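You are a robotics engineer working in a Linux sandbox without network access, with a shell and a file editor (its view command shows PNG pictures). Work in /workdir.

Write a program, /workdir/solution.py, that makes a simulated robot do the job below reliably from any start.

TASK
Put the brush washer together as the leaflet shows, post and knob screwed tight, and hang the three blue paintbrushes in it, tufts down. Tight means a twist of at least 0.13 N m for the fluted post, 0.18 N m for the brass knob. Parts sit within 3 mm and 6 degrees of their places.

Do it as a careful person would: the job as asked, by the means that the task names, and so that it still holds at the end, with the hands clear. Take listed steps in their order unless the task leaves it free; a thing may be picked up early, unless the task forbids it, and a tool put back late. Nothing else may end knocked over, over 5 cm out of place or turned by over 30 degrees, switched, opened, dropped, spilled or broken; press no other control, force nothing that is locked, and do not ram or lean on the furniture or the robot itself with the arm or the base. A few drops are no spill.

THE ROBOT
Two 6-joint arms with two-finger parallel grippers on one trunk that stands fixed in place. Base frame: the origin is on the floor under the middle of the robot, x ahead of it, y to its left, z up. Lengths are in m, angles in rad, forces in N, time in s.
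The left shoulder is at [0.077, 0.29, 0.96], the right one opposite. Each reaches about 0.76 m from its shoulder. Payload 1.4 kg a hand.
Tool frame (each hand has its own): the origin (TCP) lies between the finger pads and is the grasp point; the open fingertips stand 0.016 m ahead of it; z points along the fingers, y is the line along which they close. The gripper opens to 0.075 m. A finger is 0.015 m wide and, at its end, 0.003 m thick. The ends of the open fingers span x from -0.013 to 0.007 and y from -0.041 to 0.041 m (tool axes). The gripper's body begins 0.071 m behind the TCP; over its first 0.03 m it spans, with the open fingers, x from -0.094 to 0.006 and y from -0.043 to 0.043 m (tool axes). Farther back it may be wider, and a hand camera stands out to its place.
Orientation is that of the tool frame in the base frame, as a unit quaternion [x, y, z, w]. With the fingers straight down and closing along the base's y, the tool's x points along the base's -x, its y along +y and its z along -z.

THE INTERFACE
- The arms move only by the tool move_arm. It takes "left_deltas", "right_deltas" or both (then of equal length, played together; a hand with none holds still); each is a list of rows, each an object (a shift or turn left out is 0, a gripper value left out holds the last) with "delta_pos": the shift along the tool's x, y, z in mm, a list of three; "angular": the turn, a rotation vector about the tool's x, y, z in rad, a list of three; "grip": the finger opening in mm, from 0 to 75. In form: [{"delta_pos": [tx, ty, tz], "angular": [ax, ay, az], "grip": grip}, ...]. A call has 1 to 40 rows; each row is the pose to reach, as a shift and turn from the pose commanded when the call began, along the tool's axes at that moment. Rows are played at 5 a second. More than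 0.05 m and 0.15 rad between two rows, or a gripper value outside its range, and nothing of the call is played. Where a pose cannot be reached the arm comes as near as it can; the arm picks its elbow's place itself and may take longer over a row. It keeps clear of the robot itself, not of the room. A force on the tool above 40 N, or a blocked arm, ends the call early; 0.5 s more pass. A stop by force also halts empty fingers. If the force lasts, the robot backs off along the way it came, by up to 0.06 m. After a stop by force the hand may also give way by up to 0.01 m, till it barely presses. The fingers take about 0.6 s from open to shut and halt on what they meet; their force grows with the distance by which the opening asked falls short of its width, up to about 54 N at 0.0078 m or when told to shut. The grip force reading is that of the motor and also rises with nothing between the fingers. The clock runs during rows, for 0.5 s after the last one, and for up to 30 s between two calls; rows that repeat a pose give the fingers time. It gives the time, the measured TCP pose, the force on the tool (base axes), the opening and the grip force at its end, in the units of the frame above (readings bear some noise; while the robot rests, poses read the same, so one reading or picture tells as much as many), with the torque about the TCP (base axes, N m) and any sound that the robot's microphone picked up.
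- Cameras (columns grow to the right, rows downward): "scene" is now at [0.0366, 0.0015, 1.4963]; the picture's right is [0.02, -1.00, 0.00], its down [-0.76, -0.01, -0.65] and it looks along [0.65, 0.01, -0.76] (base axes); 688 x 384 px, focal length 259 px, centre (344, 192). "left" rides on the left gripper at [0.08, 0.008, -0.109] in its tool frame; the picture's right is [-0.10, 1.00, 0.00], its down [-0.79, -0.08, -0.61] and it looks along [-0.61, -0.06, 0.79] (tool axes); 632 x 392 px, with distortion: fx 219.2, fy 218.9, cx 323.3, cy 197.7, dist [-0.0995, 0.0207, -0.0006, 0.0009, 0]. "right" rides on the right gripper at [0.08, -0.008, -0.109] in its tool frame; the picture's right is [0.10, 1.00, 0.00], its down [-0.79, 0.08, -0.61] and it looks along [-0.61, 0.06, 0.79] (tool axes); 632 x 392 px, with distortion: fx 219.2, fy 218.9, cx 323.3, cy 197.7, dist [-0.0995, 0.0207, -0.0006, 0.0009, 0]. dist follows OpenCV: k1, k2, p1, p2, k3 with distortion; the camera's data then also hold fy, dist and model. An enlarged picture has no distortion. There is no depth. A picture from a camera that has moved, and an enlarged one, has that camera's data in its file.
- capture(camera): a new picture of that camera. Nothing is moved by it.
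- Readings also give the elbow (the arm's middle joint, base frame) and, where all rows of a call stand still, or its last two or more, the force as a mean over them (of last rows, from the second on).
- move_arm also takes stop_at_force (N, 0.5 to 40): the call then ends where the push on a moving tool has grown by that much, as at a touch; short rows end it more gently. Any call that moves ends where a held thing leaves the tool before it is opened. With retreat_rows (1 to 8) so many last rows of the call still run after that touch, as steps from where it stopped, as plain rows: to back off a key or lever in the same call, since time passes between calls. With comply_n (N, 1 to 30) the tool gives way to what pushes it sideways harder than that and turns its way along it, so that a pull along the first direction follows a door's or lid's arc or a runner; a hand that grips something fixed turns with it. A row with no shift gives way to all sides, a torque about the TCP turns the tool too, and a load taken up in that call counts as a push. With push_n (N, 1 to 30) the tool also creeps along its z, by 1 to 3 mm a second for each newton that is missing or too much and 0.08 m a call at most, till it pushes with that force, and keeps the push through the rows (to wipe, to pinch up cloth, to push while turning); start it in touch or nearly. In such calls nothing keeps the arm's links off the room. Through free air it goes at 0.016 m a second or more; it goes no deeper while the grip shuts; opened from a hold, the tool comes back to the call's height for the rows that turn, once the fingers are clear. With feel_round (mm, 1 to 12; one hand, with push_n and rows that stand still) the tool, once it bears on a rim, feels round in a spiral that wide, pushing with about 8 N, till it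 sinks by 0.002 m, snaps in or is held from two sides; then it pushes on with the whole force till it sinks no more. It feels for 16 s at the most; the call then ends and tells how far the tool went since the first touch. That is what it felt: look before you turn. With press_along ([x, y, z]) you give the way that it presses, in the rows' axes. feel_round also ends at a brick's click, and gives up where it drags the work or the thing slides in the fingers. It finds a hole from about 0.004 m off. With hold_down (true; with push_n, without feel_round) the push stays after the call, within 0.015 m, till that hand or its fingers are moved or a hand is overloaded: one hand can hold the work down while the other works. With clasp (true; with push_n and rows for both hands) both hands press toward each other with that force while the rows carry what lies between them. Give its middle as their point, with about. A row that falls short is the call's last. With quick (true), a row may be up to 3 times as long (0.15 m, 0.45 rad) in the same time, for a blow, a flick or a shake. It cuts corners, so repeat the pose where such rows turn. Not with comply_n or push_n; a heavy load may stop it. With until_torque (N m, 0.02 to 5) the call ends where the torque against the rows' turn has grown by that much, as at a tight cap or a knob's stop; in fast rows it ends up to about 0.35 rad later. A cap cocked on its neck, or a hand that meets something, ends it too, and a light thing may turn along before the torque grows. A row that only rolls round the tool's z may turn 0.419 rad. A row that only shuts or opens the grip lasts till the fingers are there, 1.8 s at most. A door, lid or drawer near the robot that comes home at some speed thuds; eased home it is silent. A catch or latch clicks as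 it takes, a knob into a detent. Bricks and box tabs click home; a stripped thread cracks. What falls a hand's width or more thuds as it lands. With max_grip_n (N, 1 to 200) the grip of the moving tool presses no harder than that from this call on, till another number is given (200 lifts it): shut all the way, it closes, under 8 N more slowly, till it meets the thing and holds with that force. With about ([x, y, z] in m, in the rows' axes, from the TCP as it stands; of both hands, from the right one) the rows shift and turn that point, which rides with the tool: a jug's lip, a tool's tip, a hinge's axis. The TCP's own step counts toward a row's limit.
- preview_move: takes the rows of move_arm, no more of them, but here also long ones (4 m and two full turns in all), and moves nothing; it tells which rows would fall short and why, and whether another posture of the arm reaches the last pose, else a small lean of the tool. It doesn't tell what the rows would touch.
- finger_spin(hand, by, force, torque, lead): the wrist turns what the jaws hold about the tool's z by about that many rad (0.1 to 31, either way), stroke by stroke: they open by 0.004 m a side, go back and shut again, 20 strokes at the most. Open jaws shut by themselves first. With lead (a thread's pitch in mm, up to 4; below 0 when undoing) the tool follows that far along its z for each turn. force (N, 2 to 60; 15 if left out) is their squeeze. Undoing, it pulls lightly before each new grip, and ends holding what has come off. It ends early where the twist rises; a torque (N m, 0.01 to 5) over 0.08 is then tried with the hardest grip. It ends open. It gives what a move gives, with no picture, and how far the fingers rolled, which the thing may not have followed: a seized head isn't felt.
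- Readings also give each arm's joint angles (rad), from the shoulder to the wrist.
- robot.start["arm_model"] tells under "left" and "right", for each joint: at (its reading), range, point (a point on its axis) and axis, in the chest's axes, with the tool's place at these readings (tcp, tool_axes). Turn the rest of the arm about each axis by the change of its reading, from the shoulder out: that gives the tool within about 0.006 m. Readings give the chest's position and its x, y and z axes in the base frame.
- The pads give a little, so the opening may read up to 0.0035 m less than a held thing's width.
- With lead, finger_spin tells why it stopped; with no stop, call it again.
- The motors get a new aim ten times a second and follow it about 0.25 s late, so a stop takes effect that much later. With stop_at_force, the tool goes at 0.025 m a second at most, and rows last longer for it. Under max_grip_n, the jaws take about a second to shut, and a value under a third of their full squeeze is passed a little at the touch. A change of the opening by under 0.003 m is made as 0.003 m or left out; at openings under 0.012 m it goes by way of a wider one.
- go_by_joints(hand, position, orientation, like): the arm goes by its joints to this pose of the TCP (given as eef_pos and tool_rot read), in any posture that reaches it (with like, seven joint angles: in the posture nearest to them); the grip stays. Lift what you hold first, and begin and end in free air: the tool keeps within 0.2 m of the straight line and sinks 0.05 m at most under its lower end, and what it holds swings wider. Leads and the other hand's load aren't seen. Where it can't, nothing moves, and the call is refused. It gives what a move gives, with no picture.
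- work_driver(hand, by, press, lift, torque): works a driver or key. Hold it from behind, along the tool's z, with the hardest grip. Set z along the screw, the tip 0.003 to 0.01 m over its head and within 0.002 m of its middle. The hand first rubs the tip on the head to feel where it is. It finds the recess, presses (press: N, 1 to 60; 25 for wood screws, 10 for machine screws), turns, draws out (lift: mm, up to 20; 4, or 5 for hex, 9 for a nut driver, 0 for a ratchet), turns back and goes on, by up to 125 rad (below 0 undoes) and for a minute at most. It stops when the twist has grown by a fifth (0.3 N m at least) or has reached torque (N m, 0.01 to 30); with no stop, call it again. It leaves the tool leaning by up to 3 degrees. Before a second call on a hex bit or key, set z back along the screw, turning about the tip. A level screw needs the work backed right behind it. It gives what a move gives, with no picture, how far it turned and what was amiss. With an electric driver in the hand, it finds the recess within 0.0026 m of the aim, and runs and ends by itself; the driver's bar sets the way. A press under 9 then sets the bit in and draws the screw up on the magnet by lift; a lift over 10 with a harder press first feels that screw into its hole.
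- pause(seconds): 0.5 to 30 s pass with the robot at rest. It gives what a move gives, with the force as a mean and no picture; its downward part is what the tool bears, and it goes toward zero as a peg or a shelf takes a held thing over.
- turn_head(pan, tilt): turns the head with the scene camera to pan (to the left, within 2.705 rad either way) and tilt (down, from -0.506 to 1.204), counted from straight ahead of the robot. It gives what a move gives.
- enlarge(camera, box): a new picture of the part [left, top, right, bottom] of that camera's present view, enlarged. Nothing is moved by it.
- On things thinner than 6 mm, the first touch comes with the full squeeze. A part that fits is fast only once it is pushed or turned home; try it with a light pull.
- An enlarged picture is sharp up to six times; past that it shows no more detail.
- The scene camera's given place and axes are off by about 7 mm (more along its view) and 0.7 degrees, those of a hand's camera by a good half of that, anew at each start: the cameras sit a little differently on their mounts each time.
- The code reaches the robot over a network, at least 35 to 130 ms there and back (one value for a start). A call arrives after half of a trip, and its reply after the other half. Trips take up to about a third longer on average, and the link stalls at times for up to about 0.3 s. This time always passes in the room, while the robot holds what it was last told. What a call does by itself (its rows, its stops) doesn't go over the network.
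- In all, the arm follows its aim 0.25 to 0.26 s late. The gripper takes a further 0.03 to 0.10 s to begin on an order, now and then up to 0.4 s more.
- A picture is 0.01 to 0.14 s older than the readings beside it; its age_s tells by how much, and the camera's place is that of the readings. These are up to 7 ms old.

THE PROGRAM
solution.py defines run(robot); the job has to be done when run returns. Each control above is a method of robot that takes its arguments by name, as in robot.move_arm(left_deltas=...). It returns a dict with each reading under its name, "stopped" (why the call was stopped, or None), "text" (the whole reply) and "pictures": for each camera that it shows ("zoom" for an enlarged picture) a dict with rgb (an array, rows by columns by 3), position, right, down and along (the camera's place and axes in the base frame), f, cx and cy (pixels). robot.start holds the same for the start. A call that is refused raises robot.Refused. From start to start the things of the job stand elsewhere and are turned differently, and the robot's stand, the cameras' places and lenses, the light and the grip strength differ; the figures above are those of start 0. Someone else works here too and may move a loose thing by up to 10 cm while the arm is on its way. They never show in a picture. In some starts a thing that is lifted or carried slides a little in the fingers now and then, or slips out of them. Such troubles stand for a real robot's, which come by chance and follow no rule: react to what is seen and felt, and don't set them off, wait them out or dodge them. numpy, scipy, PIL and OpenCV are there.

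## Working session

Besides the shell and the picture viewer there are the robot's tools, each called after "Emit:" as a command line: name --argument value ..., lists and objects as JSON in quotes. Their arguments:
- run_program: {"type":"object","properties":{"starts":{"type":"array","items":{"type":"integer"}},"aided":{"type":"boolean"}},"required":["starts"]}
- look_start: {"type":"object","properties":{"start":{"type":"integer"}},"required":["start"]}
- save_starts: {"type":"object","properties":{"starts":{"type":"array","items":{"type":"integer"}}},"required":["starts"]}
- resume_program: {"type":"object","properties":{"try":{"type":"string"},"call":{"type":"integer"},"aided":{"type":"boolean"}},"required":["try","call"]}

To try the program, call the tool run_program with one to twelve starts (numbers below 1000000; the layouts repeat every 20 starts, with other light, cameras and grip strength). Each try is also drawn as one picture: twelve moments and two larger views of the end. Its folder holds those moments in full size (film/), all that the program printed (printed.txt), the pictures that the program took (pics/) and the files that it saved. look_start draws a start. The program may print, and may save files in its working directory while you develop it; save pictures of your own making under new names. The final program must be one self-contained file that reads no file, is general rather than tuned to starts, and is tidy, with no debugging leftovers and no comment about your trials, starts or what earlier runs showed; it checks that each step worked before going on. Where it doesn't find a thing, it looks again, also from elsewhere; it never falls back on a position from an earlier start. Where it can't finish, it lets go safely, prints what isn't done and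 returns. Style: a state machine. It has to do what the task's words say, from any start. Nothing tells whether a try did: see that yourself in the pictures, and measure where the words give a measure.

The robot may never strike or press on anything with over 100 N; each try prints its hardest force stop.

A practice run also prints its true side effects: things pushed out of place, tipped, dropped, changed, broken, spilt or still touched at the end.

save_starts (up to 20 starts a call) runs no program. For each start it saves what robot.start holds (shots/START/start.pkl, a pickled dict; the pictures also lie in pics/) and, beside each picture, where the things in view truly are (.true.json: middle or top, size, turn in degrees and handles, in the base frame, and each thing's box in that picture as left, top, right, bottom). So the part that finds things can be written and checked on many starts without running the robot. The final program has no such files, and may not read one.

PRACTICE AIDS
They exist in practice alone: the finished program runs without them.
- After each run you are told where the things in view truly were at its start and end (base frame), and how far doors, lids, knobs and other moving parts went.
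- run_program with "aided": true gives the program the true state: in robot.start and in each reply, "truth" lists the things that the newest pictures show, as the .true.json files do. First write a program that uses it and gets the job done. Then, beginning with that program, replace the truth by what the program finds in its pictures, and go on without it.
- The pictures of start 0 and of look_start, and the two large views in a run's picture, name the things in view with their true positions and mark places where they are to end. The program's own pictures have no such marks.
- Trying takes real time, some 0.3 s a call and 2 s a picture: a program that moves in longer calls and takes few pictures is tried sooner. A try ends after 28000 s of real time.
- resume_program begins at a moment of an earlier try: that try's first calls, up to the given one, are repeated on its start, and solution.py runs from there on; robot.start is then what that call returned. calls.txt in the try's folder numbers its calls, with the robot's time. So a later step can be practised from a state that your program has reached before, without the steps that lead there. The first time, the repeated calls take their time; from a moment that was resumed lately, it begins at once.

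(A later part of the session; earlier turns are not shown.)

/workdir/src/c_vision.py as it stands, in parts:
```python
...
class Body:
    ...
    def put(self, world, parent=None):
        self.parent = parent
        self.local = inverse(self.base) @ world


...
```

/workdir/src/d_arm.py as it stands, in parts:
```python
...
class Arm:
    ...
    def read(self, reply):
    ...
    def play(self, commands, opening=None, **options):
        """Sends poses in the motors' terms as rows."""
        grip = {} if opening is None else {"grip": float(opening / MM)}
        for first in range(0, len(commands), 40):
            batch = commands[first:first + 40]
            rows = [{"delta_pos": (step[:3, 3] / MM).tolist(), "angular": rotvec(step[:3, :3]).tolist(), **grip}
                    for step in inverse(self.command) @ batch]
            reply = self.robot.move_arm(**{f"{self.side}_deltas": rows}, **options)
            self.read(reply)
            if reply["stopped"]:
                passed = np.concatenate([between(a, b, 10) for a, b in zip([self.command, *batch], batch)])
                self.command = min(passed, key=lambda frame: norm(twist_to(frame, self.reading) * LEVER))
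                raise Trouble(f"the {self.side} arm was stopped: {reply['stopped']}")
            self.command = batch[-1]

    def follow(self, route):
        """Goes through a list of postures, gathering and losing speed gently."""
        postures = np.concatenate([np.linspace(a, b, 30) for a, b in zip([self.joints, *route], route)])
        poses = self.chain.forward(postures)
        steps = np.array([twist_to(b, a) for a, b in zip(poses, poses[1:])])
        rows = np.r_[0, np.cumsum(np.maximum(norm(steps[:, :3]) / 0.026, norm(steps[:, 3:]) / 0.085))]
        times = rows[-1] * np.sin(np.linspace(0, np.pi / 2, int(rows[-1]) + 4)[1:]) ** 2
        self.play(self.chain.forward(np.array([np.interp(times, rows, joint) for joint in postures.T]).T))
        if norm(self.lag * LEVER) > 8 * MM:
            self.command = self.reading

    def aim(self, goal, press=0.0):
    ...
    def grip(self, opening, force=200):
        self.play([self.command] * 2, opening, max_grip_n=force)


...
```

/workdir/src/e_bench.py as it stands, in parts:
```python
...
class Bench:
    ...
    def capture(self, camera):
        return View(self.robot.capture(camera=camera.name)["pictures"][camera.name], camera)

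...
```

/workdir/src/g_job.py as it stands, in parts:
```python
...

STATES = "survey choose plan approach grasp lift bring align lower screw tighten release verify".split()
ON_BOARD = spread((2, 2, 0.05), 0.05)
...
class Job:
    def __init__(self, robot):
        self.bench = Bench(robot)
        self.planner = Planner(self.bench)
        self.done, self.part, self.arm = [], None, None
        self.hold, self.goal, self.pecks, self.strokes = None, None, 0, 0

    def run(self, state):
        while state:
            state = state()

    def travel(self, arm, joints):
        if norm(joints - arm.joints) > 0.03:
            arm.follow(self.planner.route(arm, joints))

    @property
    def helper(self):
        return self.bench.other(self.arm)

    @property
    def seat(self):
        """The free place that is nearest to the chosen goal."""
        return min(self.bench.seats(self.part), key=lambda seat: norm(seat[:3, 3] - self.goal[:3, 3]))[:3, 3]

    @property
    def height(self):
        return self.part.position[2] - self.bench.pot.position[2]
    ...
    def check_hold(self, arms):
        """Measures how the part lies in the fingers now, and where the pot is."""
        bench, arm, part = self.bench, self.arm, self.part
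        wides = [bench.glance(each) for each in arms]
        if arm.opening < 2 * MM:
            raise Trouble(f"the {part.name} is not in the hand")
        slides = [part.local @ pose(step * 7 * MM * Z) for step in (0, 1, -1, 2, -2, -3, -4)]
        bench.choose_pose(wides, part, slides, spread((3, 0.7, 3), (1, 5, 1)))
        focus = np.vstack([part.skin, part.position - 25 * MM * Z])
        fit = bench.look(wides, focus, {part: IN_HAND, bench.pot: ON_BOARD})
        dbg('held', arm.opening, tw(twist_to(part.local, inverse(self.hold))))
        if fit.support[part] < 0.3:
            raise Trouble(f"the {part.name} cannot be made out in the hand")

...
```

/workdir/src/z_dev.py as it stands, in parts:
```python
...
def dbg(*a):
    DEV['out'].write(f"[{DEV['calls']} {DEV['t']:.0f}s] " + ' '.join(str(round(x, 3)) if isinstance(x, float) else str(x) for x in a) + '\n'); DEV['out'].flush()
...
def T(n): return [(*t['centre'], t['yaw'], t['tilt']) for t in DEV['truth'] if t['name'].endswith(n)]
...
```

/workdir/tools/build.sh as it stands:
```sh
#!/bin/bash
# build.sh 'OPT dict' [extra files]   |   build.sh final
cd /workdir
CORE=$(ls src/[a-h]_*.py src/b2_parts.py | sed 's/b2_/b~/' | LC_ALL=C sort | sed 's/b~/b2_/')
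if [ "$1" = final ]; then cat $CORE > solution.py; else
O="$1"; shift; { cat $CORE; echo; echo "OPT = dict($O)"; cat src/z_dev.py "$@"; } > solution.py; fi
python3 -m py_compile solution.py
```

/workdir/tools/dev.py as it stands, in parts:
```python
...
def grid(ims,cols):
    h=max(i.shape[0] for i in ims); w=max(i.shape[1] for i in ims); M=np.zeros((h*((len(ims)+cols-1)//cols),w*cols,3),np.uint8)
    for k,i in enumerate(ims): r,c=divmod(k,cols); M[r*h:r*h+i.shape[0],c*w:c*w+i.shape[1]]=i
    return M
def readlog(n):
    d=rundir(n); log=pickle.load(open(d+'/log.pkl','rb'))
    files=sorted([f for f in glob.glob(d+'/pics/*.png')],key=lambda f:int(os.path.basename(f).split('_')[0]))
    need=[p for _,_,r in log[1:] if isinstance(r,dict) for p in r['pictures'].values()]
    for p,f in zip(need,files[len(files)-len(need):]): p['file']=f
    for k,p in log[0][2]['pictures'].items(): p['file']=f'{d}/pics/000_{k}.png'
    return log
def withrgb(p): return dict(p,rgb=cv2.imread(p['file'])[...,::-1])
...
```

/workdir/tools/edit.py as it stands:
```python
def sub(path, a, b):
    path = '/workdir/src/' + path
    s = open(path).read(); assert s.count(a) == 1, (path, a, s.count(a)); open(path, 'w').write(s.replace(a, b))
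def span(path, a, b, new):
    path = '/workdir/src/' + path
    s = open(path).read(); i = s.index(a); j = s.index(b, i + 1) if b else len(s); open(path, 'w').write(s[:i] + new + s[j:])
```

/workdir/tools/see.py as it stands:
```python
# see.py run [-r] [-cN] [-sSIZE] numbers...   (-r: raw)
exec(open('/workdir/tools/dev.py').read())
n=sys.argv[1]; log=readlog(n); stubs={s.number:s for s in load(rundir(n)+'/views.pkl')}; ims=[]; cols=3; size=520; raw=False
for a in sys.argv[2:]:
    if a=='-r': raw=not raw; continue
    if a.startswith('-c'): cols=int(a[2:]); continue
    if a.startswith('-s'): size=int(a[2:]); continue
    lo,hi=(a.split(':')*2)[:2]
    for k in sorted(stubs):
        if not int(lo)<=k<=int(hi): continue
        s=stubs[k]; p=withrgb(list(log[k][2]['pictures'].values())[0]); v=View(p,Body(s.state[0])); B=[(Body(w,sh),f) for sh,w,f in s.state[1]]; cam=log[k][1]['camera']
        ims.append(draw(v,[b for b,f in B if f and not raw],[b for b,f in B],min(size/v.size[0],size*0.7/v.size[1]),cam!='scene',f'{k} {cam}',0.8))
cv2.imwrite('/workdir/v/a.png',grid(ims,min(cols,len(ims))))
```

```bash
cd /workdir && python3 - <<'E'
exec(open('/workdir/tools/edit.py').read())
span('d_arm.py', "                passed = np.concatenate", "                raise Trouble", "                self.command = self.reading\n")
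sub('g_job.py', '''            state = state()
''', '''            try:
                state = state()
            except Trouble as trouble:
                self.setbacks += 1
                state = self.recover if self.setbacks < 3 and ('left the tool' in str(trouble) or 'not in the hand' in str(trouble)) else None

    def recover(self):
        self.part.put(self.part.world)
        self.bench.known.remove(self.part)
        self.arm.grip(0.04)
        for arm in self.bench.arms:
            self.travel(arm, arm.parked)
        self.bench.known.append(self.part)
        self.bench.refind(self.part, self.bench.capture(self.bench.head))
        dbg('LIES', T(self.part.name))
        return self.plan
''')
sub('g_job.py', "        self.done, self.part", "        self.setbacks = 0\n        self.done, self.part")
sub('g_job.py', "release verify\"", "release verify recover\"")
E
tools/build.sh "" src/y_stub.py
```

```text
(no output)
```

Emit:
run_program --starts '[3]' --aided true

```text
start 3: the program ran to its end; ended at 1460 s after 1055 calls; force stops 0; side effects: washer brush0 is still touched; picture: runs/012_start3/film.png
truly, at the start (base frame, m): washer sieve middle [0.336, 0.276, 0.753], turned 75.0 degrees; brush holder disc middle [0.539, 0.225, 0.752], turned 60.0 degrees; blue paintbrush middle [0.46, -0.115, 0.758], turned -90.0 degrees; blue paintbrush middle [0.46, -0.19, 0.758], turned -90.0 degrees; blue paintbrush middle [0.46, -0.265, 0.758], turned -90.0 degrees; fluted post middle [0.39, 0.365, 0.787], turned -90.0 degrees; brass knob middle [0.435, 0.31, 0.75], turned 125.0 degrees; washer pot middle [0.47, 0.055, 0.767], turned -90.0 degrees; brush washer board middle [0.44, 0.055, 0.744], turned -90.0 degrees
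truly, at the end (base frame, m): washer sieve middle [0.486, 0.049, 0.771], turned -70.0 degrees; brush holder disc middle [0.487, 0.049, 0.853], turned 12.0 degrees; blue paintbrush middle [0.483, 0.082, 0.934], turned -96.0 degrees; blue paintbrush middle [0.46, -0.19, 0.758], turned -90.0 degrees; blue paintbrush middle [0.46, -0.265, 0.758], turned -90.0 degrees; fluted post middle [0.487, 0.049, 0.828], turned 147.0 degrees; brass knob middle [0.487, 0.049, 0.872], turned 97.0 degrees; washer pot middle [0.487, 0.049, 0.767], turned 153.0 degrees; brush washer board middle [0.44, 0.055, 0.744], turned -90.0 degrees; brush washer leaflet middle [0.767, 0.083, 0.863], turned -99.0 degrees
```

```bash
cd /workdir && grep -v '   fit' runs/012_start3/dbg.txt | grep -v 'STATE\|choose' | cut -c1-200 | head -170
```

```text
[26 46s] plan left 0.999 lean 20.0
[36 60s] gripped 0.0211 [ 0.1 -0.3  1. ] [-0.2 -0.4  0.8 -0.1  0.1 -0.1]
[39 62s] held 0.0209 [ 0.1 -0.  -1.2  0.2  0.2 -0. ]
[39 62s] goal 0.999
[45 73s] held 0.0209 [-0.1 -0.  -0.8  0.1  0.1  0. ]
[50 76s] held 0.0209 [-0.1 -0.  -0.8  0.2  0.  -0. ]
[53 81s] settled [-0.34  0.08 34.27] 0.027 [ 1.4 -0.8  0.2 -0.  -0.2  0.1]
[54 82s] down [-0.23 -0.11 30.87] 0.027 [-0.9  0.3 -0.4] [ 1.3 -0.6 -0.4 -0.  -0.2  0.1]
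[55 84s] down [ 0.22  0.09 27.49] 0.13 [ 0.  -0.4 -0.6] [ 0.9 -0.8 -1.   0.  -0.1  0.1]
[56 85s] down [-0.25  0.03 23.56] 0.1 [-0.4 -0.8 -0.2] [ 1.2 -0.7 -1.1 -0.  -0.3  0.2]
[57 86s] down [ 0.46 -0.56 19.46] 0.1 [ 1.3 -0.7 -0.5] [ 0.5 -0.1 -1.  -0.  -0.3  0.2]
[58 88s] down [ 0.77 -0.05 16.26] 0.096 [ 0.7  0.3 -0.1] [ 0.2 -0.6 -1.8 -0.  -0.3  0. ]
[59 89s] down [ 0.63 -0.53 12.45] 0.213 [ 0.1  0.4 -0.7] [ 0.3 -0.2 -2.  -0.1 -0.4  0.2]
[60 90s] down [ 0.25 -0.31  7.85] 0.212 [ 0.  -0.1 -1. ] [ 0.7 -0.4 -1.4 -0.1 -0.4  0.2]
[61 92s] down [ 0.47 -0.36  4.15] 0.252 [-0.1  0.2 -0.6] [ 0.5 -0.3 -1.7 -0.2 -0.4  0.1]
[62 93s] down [ 0.99  0.36 -0.04] 0.242 [ 0.1 -0.1  0.5] [-0.  -1.  -1.5 -0.2 -0.4  0. ]
[63 95s] down [ 0.79 -0.15 -0.35] 0.24 [-2.2  0.6  3. ] [ 0.2 -0.5 -5.2 -0.2 -0.4  0. ]
[64 96s] down [ 0.47 -0.39 -0.04] 0.213 [-1.5  0.   4.8] [ 0.5 -0.3 -9.5 -0.1 -0.4  0.2]
[68 96s] held 0.0209 [-0.2 -0.1 -0.9  0.2  0.  -0. ]
[68 96s] lowered [ 0.69 -0.51  0.13] 0.175
[73 102s] seated [ 0.37 -0.23  0.59] 0.183 [(0.47, 0.055, 0.767, -90.0, 0)] [(0.471, 0.055, 0.771, 50.0, 0)]
[75 115s] plan left 0.988 lean 20.0
[85 129s] gripped 0.0187 [ 0.1 -0.4  0.3] [-0.1  0.4  1.2  0.   0.2 -0. ]
[88 131s] held 0.0187 [ 0.8  0.1 -0.1 -0.4  4.2  0.2]
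[88 131s] goal 0.988
[94 142s] held 0.0187 [ 0.3  0.1 -1.2 -0.1  0.8  0.1]
[99 146s] held 0.0187 [ 0.2  0.1 -1.3 -0.1  0.7  0. ]
[101 150s] settled [ 0.04 -0.16 12.01] 0.173 [ 1.1  0.   0.4 -0.7 -0.3  0.1]
[102 151s] down [ 1.35 -1.38 10.37] 0.247 [ 0.6  0.1 -1.2] [ 0.1  1.  -1.9 -0.4  0.   0.1]
[103 152s] down [ 1.55 -1.39  9.9 ] 0.404 [-0.5 -0.5  2. ] [ 0.   0.9 -5.4 -0.3  0.2  0.1]
[104 154s] down [ 2.05 -1.28  9.9 ] 0.402 [ 0.5 -0.6  3.7] [-0.5  0.7 -9.4 -0.3  0.2  0.1]
[108 154s] held 0.0187 [ 0.2  0.1 -1.3 -0.1  0.8  0.1]
[108 154s] lowered [ 2.12 -1.16 10.03] 0.341
[113 157s] held 0.0187 [ 0.4  0.  -2.5 -0.1  1.6  0.1]
[119 165s] settled [ 1.03 -0.52 13.22] 0.425 [-0.6  0.1 -0.  -0.3  0.1 -0.1]
[120 167s] down [ 2.52 -0.62 11.55] 0.368 [-0.1  0.1 -0.8] [-2.1 -0.1 -2.3  0.   0.1 -0.1]
[121 168s] down [ 1.81 -1.62 11.25] 0.407 [-0.4 -0.6  3.2] [-1.4  0.8 -6.   0.1  0.1  0. ]
[125 168s] held 0.0187 [ 0.3 -0.  -1.4  0.   0.8  0. ]
[125 168s] lowered [ 1.72 -1.32 10.16] 1.004
[130 171s] held 0.0187 [ 0.3  0.  -1.3 -0.1  0.9  0.1]
[133 176s] settled [ 1.45 -0.07 12.38] 0.103 [ 1.   0.5  2.5 -0.4 -0.4 -0.2]
[134 177s] down [ 2.85  0.23 11.79] 0.1 [ 0.2 -0.3 -0.4] [-0.3  0.2 -0.9 -0.4 -0.3 -0.2]
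[135 178s] down [ 3.15 -0.16  9.92] 0.165 [-0.3 -0.1  1.1] [-0.6  0.5 -3.  -0.3 -0.2 -0.2]
[136 180s] down [ 3.14 -0.35  9.73] 0.275 [-1.1  0.9  3. ] [-0.5  0.7 -6.8 -0.3 -0.1 -0.1]
[140 180s] held 0.0187 [ 0.3  0.  -1.3 -0.   0.9  0. ]
[140 180s] lowered [ 2.84 -0.96 10.09] 0.261
[145 183s] held 0.0187 [ 0.3  0.  -1.3 -0.   0.9  0. ]
[150 190s] settled [ 0.25  1.67 11.96] 0.045 [ 0.5 -0.8  4.6 -0.4 -0.8 -0.3]
[151 191s] down [ 1.15  1.67 10.41] 0.27 [0.  0.3 0.3] [-0.2 -1.   2.2 -0.1 -0.6 -0.2]
[152 192s] down [0.68 0.97 8.21] 0.287 [ 0.4  0.  -0.4] [ 0.3 -0.3  0.4 -0.1 -0.6 -0.2]
[153 194s] down [1.59 0.75 6.07] 0.62 [ 0.1 -0.4 -0.5] [-0.4 -0.3 -1.4  0.1 -0.3 -0.3]
[157 194s] held 0.0187 [ 0.8 -0.  -1.5  0.   1.6  0. ]
[157 194s] lowered [ 0.33 -0.14  6.04] 0.543
[165 213s] stroke 1 47.043 [ 0.03 -0.04  0.07  0.02  0.02  0.03  0.  ] [-1.5  0.5  1.6] [(0.471, 0.055, 0.768, -90.0, 1)] [(0.472, 0.055, 0.834, 164.0, 1)]
[169 225s] sweep left 21 10.0
[189 257s] stroke 2 46.58 [ 0.02  0.05  0.03  0.06  0.04  0.02 -0.01 -0.01 -0.01 -0.01  0.02] [-4.1  2.4  5. ] [(0.471, 0.055, 0.768, -90.0, 0)] [(0.471, 0.055, 0.832, -35.0, 0)]
[210 292s] stroke 3 45.98 [-0.02  0.   -0.03  0.01  0.04  0.02  0.01  0.03  0.02  0.04  0.02] [ 0.6 -0.3  6.7] [(0.471, 0.055, 0.767, -90.0, 0)] [(0.471, 0.055, 0.832, 126.0, 0)]
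[229 325s] stroke 4 45.448 [ 0.03  0.03  0.03  0.03  0.01  0.04  0.02  0.01 -0.01 -0.02  0.01] [ 0.9 -0.2  4.2] [(0.471, 0.055, 0.767, -91.0, 0)] [(0.471, 0.055, 0.831, -76.0, 0)]
[247 357s] stroke 5 44.792 [-0.02 -0.01 -0.05  0.    0.03  0.    0.05 -0.01  0.02  0.    0.02] [-4.   2.5  4.4] [(0.472, 0.055, 0.767, -91.0, 0)] [(0.472, 0.055, 0.83, 85.0, 0)]
[265 389s] stroke 6 44.065 [0.03 0.05 0.01 0.04 0.03 0.03 0.04 0.03 0.05 0.01 0.  ] [0.2 1.2 5.9] [(0.472, 0.055, 0.767, -91.0, 0)] [(0.472, 0.055, 0.83, -114.0, 0)]
[283 421s] stroke 7 43.484 [ 0.03  0.07  0.03  0.04 -0.05  0.04  0.01  0.01  0.05  0.03  0.07] [-1.4  1.8  4.1] [(0.472, 0.055, 0.767, -92.0, 0)] [(0.472, 0.055, 0.829, 43.0, 0)]
[299 449s] stroke 8 42.752 [-0.01 -0.01 -0.01  0.01  0.05 -0.01  0.05  0.14] [0.2 1.5 5.7] [(0.473, 0.055, 0.767, -92.0, 0)] [(0.473, 0.055, 0.828, -82.0, 0)]
[319 480s] tighten 42.219 [0.07 0.14 0.15 0.23 0.22 0.17 0.17 0.13 0.12 0.11 0.06 0.04 0.06 0.14] [-0.8 -0.3 20.5] [(0.473, 0.055, 0.767, -93.0, 0)] [(0.473, 0.055, 0.828, -85.0, 0)]
[334 504s] stroke 9 42.014 [0.01 0.07 0.05 0.1  0.08 0.11] [ 0.7 -0.8  5.9] [(0.483, 0.048, 0.767, -164.0, 0)] [(0.483, 0.048, 0.828, -157.0, 0)]
[352 532s] tighten 42.224 [0.03 0.03 0.13 0.2  0.22 0.25] [ 0.4  1.  20.2] [(0.48, 0.049, 0.767, -164.0, 0)] [(0.48, 0.049, 0.828, -158.0, 0)]
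[358 543s] seated [-0.4  -0.65  1.59] 0.519 [(0.48, 0.049, 0.767, -165.0, 0)] [(0.48, 0.049, 0.828, -160.0, 0)]
[359 550s] plan left 0.994 lean 20.0
[369 564s] gripped 0.0227 [ 0.1 -0.5 -0.1] [ 0.6  0.2  1.5 -0.  -0.2  0. ]
[372 566s] held 0.0227 [-0.2 -0.1 -1.7 -0.   0.1  0.1]
[372 566s] goal 0.874
[378 577s] held 0.0227 [-0.3 -0.1 -1.6  0.1 -0.1  0. ]
[383 580s] held 0.0227 [-0.3 -0.1 -1.6  0.1 -0.1  0.1]
[386 584s] settled [-0.2  -0.11 33.4 ] 0.205 [-1.4 -0.5  4.5  0.1 -0.8  0.1]
[387 586s] down [-0.05 -0.   31.32] 0.107 [ 1.3 -0.6 -0.7] [-1.5 -0.6  2.6  0.1 -0.6  0.1]
[388 587s] down [-0.34 -0.09 27.82] 0.107 [0.7 0.6 0.1] [-1.2 -0.5  2.1  0.1 -0.6  0.1]
[389 589s] down [ 0.11  0.22 25.34] 0.101 [-0.2 -0.4 -0.5] [-1.6 -0.9  0.6  0.1 -0.5 -0. ]
[390 590s] down [-0.24  0.03 21.55] 0.165 [ 0.7 -0.1  0.3] [-1.3 -0.7  0.4  0.1 -0.4  0.1]
[391 591s] down [-0.02  0.15 17.26] 0.177 [-0.5 -0.2  0.1] [-1.5 -0.8  0.7  0.1 -0.4 -0. ]
[392 593s] down [ 0.17 -0.26 15.69] 0.399 [-0.2 -0.2 -1.1] [-1.6 -0.4 -1.7  0.1 -0.2  0.1]
[396 593s] held 0.0227 [-0.3 -0.1 -1.6 -0.  -0.1  0.1]
[396 593s] lowered [-0.32 -0.94 14.88] 0.32
[401 596s] held 0.0227 [-0.3 -0.1 -1.5 -0.1 -0.1  0. ]
[402 598s] settled [ 0.33 -0.32 17.41] 0.238 [-0.8 -0.1  1.  -0.2  0.2  0.1]
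[403 600s] down [ 0.74 -0.41 16.01] 0.238 [-0.4 -0.1  0.7] [-1.2 -0.1 -1.6 -0.2  0.2  0.1]
[404 601s] down [ 0.49 -0.29 12.7 ] 0.236 [-0.5 -1.1 -0.6] [-1.  -0.2 -2.3 -0.2  0.1  0.2]
[405 602s] down [ 0.16 -0.38  8.52] 0.265 [-1.1  0.  -0.8] [-0.6 -0.1 -2.1 -0.2  0.2  0.2]
[406 604s] down [ 0.81 -0.21  4.54] 0.264 [ 0.  -0.4  0.4] [-1.2 -0.3 -2.1 -0.1  0.3  0.2]
[407 605s] down [ 0.08 -0.19 -0.07] 0.173 [ 0.4 -0.7 -0.4] [-0.5 -0.3 -1.5 -0.1  0.2  0.2]
[408 607s] down [ 0.33 -0.24 -0.46] 0.332 [ 0.2 -0.8  3.1] [-0.8 -0.2 -5.1 -0.2  0.3  0.2]
[412 607s] held 0.0227 [-0.3 -0.1 -1.5 -0.1 -0.1  0. ]
[412 607s] lowered [ 0.73  0.14 -0.05] 0.192
[417 613s] seated [ 0.77  0.   -0.13] 0.211 [(0.48, 0.049, 0.767, -165.0, 0)] [(0.48, 0.049, 0.853, 69.0, 0)]
[419 626s] plan left 0.988 lean 20.0
[430 640s] gripped 0.0272 [0.  0.3 2.3] [ 0.9  0.   0.5  0.  -0.2  0.1]
[433 642s] held 0.0272 [-1.4 -0.1  0.1 -0.1 -0.2  0. ]
[433 642s] goal 0.988
[434 646s] STOP stopped in row 11 (left hand): the held thing left the tool; the commanded pose is now the measured one
[434 646s] EXTRA move_arm {'heard': 'thud', 'stopped in row 11 (left hand)': 'the held thing left the tool; the commanded pose is now the measured one'}
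[434 646s] TROUBLE bring the left arm was stopped: stopped in row 11 (left hand): the held thing left the tool; the commanded pose is now the measured one
[437 652s] MOVED [{'name': 'brass knob', 'centre': [0.45, 0.238, 0.75], 'size': [0.028, 0.028, 0.016], 'yaw': 124.0, 'tilt': 0, 'foot_top_z': [0.742, 0.758]}]
[437 652s] LIES [(0.45, 0.238, 0.75, 124.0, 0)]
[437 652s] plan left 0.988 lean 20.0
[447 666s] gripped 0.0266 [-0.6  0.2  1. ] [ 0.  -0.2  0.3  0.   0.   0.1]
[450 668s] held 0.0266 [-0.3 -0.1  0.1  0.  -0.3 -0. ]
[450 668s] goal 0.988
[456 679s] held 0.0266 [ 0.1  0.1 -0.  -0.6  0.3  0.2]
[461 682s] held 0.0266 [ 0.   0.1 -0.2 -0.7 -0.2  0.2]
[463 686s] settled [-0.39 -0.14 11.69] 0.271 [ 1.6 -1.9  5.6 -0.8 -0.7  0.4]
[464 687s] down [ 0.11 -0.68 11.59] 0.207 [-0.8 -0.2 -1. ] [ 1.1 -1.4  1.7 -0.7 -0.7  0.4]
[465 689s] down [ 0.81 -1.26  9.38] 0.763 [1.9 0.5 1.8] [ 0.6 -1.  -0.  -0.4 -0.1  0.2]
[466 691s] down [ 0.85 -1.22  9.2 ] 0.86 [0.5 0.  3.2] [ 0.6 -1.  -3.8 -0.5  0.   0.2]
[470 691s] held 0.0265 [ 0.   0.  -0.2 -0.3  0.1  0.1]
[470 691s] lowered [ 0.83 -1.73  9.57] 0.816
[475 693s] held 0.0265 [ 0.   0.  -0.3 -0.4 -0.1  0.1]
[478 698s] settled [ 0.12 -0.26 12.06] 0.17 [ 2.3 -0.6  1.1 -0.3 -0.2  0.3]
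[479 699s] down [ 0.78 -0.06 10.29] 0.268 [ 0.9  0.6 -0.7] [ 1.7 -0.9 -1.1 -0.3 -0.   0.2]
[480 701s] down [ 0.64 -0.    6.66] 0.265 [ 0.6 -1.1 -0.5] [ 1.7 -0.9 -1.5 -0.4 -0.2  0.3]
[481 702s] down [ 0.68 -0.24  6.38] 0.276 [0.2 0.2 3.3] [ 1.7 -0.7 -5.2 -0.3 -0.   0.4]
[485 702s] held 0.0265 [ 0.1  0.1 -0.3 -0.6  0.2  0.2]
[485 702s] lowered [0.09 0.35 6.93] 0.32
[492 719s] stroke 1 128.925 [0.02 0.02 0.04 0.07 0.01 0.02] [-1.6  0.1  2.4] [(0.48, 0.048, 0.767, -165.0, 0)] [(0.48, 0.048, 0.879, 63.0, 0)]
[496 731s] sweep left 15 20.0
[512 755s] stroke 2 128.888 [-0.02  0.04  0.04  0.03  0.04  0.02  0.05  0.03] [-1.   0.1  4.7] [(0.48, 0.048, 0.767, -165.0, 0)] [(0.48, 0.048, 0.879, -79.0, 0)]
[528 781s] stroke 3 128.496 [0.02 0.02 0.05 0.03 0.06 0.03 0.   0.05] [-2.5  1.9  2.8] [(0.48, 0.048, 0.767, -165.0, 0)] [(0.48, 0.048, 0.878, 142.0, 0)]
[544 807s] stroke 4 128.213 [-0.02  0.03  0.04  0.02  0.06  0.05  0.03  0.03] [-0.6  0.3  5.4] [(0.48, 0.048, 0.767, -165.0, 0)] [(0.48, 0.048, 0.878, 3.0, 0)]
[560 833s] stroke 5 127.728 [-0.06  0.04  0.03  0.04  0.06  0.01  0.05  0.02] [-0.8 -0.1  4.1] [(0.48, 0.048, 0.767, -165.0, 0)] [(0.48, 0.048, 0.877, -138.0, 0)]
[575 859s] stroke 6 127.292 [-0.02  0.04  0.04  0.03  0.05  0.04  0.01  0.  ] [-2.   1.9  3.3] [(0.48, 0.048, 0.767, -165.0, 0)] [(0.48, 0.048, 0.877, 83.0, 0)]
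[589 882s] stroke 7 126.824 [-0.02  0.06  0.06  0.05  0.05  0.03  0.04  0.04] [-2.   1.5  5.9] [(0.48, 0.048, 0.767, -165.0, 0)] [(0.48, 0.048, 0.876, -56.0, 0)]
[604 908s] stroke 8 126.346 [-0.04  0.02  0.05  0.03  0.    0.09  0.02  0.01] [-1.1  0.3  4.3] [(0.48, 0.048, 0.767, -165.0, 0)] [(0.48, 0.048, 0.876, 163.0, 0)]
[619 933s] stroke 9 126.004 [0.   0.02 0.03 0.03 0.04 0.03 0.03 0.04] [ 0.3 -1.6  4.4] [(0.48, 0.048, 0.767, -165.0, 0)] [(0.48, 0.048, 0.875, 25.0, 0)]
[635 959s] stroke 10 125.542 [-0.01  0.05  0.04 -0.01  0.    0.03  0.    0.03] [-1.1  1.1  4.4] [(0.48, 0.048, 0.767, -166.0, 0)] [(0.48, 0.048, 0.875, -115.0, 0)]
[649 983s] stroke 11 125.055 [-0.03  0.08  0.04  0.06  0.08  0.06  0.05  0.06] [-1.   0.7  3.9] [(0.48, 0.048, 0.767, -166.0, 0)] [(0.48, 0.048, 0.874, 104.0, 0)]
[664 1008s] stroke 12 124.629 [ 0.   -0.01  0.03 -0.01  0.05 -0.01 -0.01  0.02] [-1.9  0.8  4.9] [(0.48, 0.048, 0.767, -166.0, 0)] [(0.48, 0.048, 0.874, -33.0, 0)]
[680 1035s] stroke 13 124.225 [0.   0.01 0.01 0.03 0.04 0.06 0.05 0.03] [-0.5  1.4  4.5] [(0.48, 0.048, 0.767, -166.0, 0)] [(0.48, 0.048, 0.873, -174.0, 0)]
[695 1060s] stroke 14 123.657 [-0.01  0.03  0.05  0.03  0.07  0.02  0.01  0.02] [-0.5  0.6  2.5] [(0.48, 0.048, 0.767, -166.0, 0)] [(0.48, 0.048, 0.873, 46.0, 0)]
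[711 1087s] stroke 15 123.206 [-0.06  0.    0.01  0.06  0.    0.03 -0.02 -0.03] [-0.7  1.1  4.6] [(0.48, 0.048, 0.767, -166.0, 0)] [(0.48, 0.048, 0.872, -89.0, 0)]
[731 1118s] stroke 16 122.919 [0.   0.03 0.07 0.03 0.06 0.04 0.05 0.08] [-1.  -0.4  3.9] [(0.483, 0.05, 0.767, 175.0, 0)] [(0.483, 0.05, 0.872, 132.0, 0)]
[742 1136s] stroke 17 123.178 [-0.01  0.12] [-0.5 -1.7  6.6] [(0.484, 0.05, 0.767, 172.0, 0)] [(0.484, 0.05, 0.872, 126.0, 0)]
[767 1167s] tighten 122.282 [0.05 0.1  0.19 0.18 0.23 0.17 0.17 0.14 0.14 0.15 0.12 0.1  0.11 0.09] [-2.2  1.  19.1] [(0.484, 0.05, 0.767, 172.0, 0)] [(0.484, 0.05, 0.872, 121.0, 0)]
[778 1185s] stroke 18 122.302 [0.09 0.11] [ 0.8 -1.2  6.3] [(0.487, 0.049, 0.767, 154.0, 0)] [(0.487, 0.049, 0.872, 103.0, 0)]
[799 1212s] tighten 122.635 [-0.05  0.1   0.13  0.06  0.06  0.02  0.06  0.17  0.18  0.23  0.22  0.26  0.28  0.43] [ 0.3 -1.4 19.7] [(0.487, 0.049, 0.767, 154.0, 0)] [(0.487, 0.049, 0.872, 99.0, 0)]
[805 1224s] seated [-0.33  0.1   0.08] 0.143 [(0.486, 0.049, 0.767, 153.0, 0)] [(0.487, 0.049, 0.872, 97.0, 0)]
[806 1230s] plan right 0.649 lean 85.0
[819 1250s] gripped 0.0149 [3.4 0.9 0.2] [-2.   0.7 -1.   0.   0.2  0.1]
[822 1252s] held 0.0149 [ 0.5  0.6 -0.3 -0.   0.5  0.3]
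[822 1252s] goal 0.983
[828 1265s] held 0.0149 [ 0.3  0.6  0.9 -0.  -0.7  0.4]
[833 1268s] held 0.0149 [ 0.2  0.6  0.9 -0.  -0.4  0.3]
[837 1274s] settled [ 0.07  0.33 67.73] 0.183 [-1.8 -0.2 -0.7 -0.2  0.2 -0.1]
[838 1275s] down [ 1.14  1.02 66.73] 0.65 [-0.4  0.4  0.9] [-2.5 -0.2 -3.6 -0.6  0.5 -0. ]
[839 1277s] down [ 2.17  2.39 66.21] 0.994 [ 0.  -0.3  1.3] [-3.1 -1.3 -7.  -0.8  0.8 -0. ]
[843 1277s] held 0.0149 [ 0.1  0.6  1.2 -0.  -0.3  0.3]
[843 1277s] lowered [ 2.79  2.22 67.02] 1.221
[848 1280s] held 0.0149 [ 0.2  0.5  0.8 -0.  -0.1  0.3]
[854 1289s] settled [ 1.7  -0.87 70.45] 0.286 [-2.7  1.3 -0.8 -0.1  0.1  0.3]
[855 1290s] down [ 0.74  0.45 66.89] 0.241 [-1.3 -1.1 -0.6] [-1.8 -0.2 -1.3  0.   0.1  0.1]
[856 1292s] down [ 1.3   0.8  66.43] 0.738 [-1.  -1.7  1.5] [-2.   0.3 -4.7 -0.5  0.4  0.1]
[857 1293s] down [ 1.57  2.51 66.31] 1.14 [-2.4 -0.3  1.4] [-1.9 -0.8 -8.5 -0.8  0.6  0.1]
[861 1293s] held 0.0149 [ 0.1  0.5  1.  -0.  -0.2  0.3]
[861 1293s] lowered [ 3.17  1.12 66.98] 1.204
[866 1296s] held 0.0149 [ 0.2  0.5  0.7 -0.  -0.1  0.3]
[872 1305s] settled [ 1.04  1.82 69.34] 0.348 [-0.8  0.3  1.4 -0.   0.  -0.1]
[873 1307s] down [ 1.95  2.12 68.1 ] 0.579 [-0.4  0.3  0.5] [-1.5  0.2 -1.3 -0.2  0.2  0. ]
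[874 1308s] down [ 2.76  2.76 66.49] 0.873 [-1.3 -0.6  1.3] [-1.9 -0.1 -3.6 -0.4  0.4  0. ]
[875 1310s] down [ 3.92  4.22 66.33] 1.446 [-0.1  0.5  0.1] [-2.7 -0.7 -7.3 -0.9  0.7  0. ]
[879 1310s] held 0.0149 [ 0.2  0.4  0.7 -0.  -0.1  0.2]
[879 1310s] lowered [ 3.91  4.22 66.88] 1.395
[884 1313s] held 0.0149 [ 0.1  0.4  0.8 -0.  -0.1  0.2]
[890 1322s] settled [ 0.07  1.79 69.53] 0.163 [-1.6 -0.2  1.3  0.2  0.1  0.1]
[891 1323s] down [ 1.14  0.72 68.59] 0.45 [-0.1  1.3 -0.5] [-2.9  1.4 -1.7 -0.1 -0.   0.3]
```

```bash
cd /workdir && python3 tools/see.py 12 -c2 -s640 842:843 -r 842:843 && cp v/a.png v/b.png && python3 - <<'E'
exec(open('/workdir/tools/dev.py').read())
log=readlog(9); ims=[]
for k in (67,71,75,79,83,85):
    p=withrgb(list(log[k][2]['pictures'].values())[0]); im=p['rgb'][110:290,230:420,::-1]
    im=cv2.resize(np.ascontiguousarray(im),None,fx=2.2,fy=2.2,interpolation=cv2.INTER_CUBIC); cv2.putText(im,str(k),(3,14),0,0.5,(0,255,255),1); ims.append(im)
cv2.imwrite('v/a.png',grid(ims,3))
E
```

```text
(no output)
```

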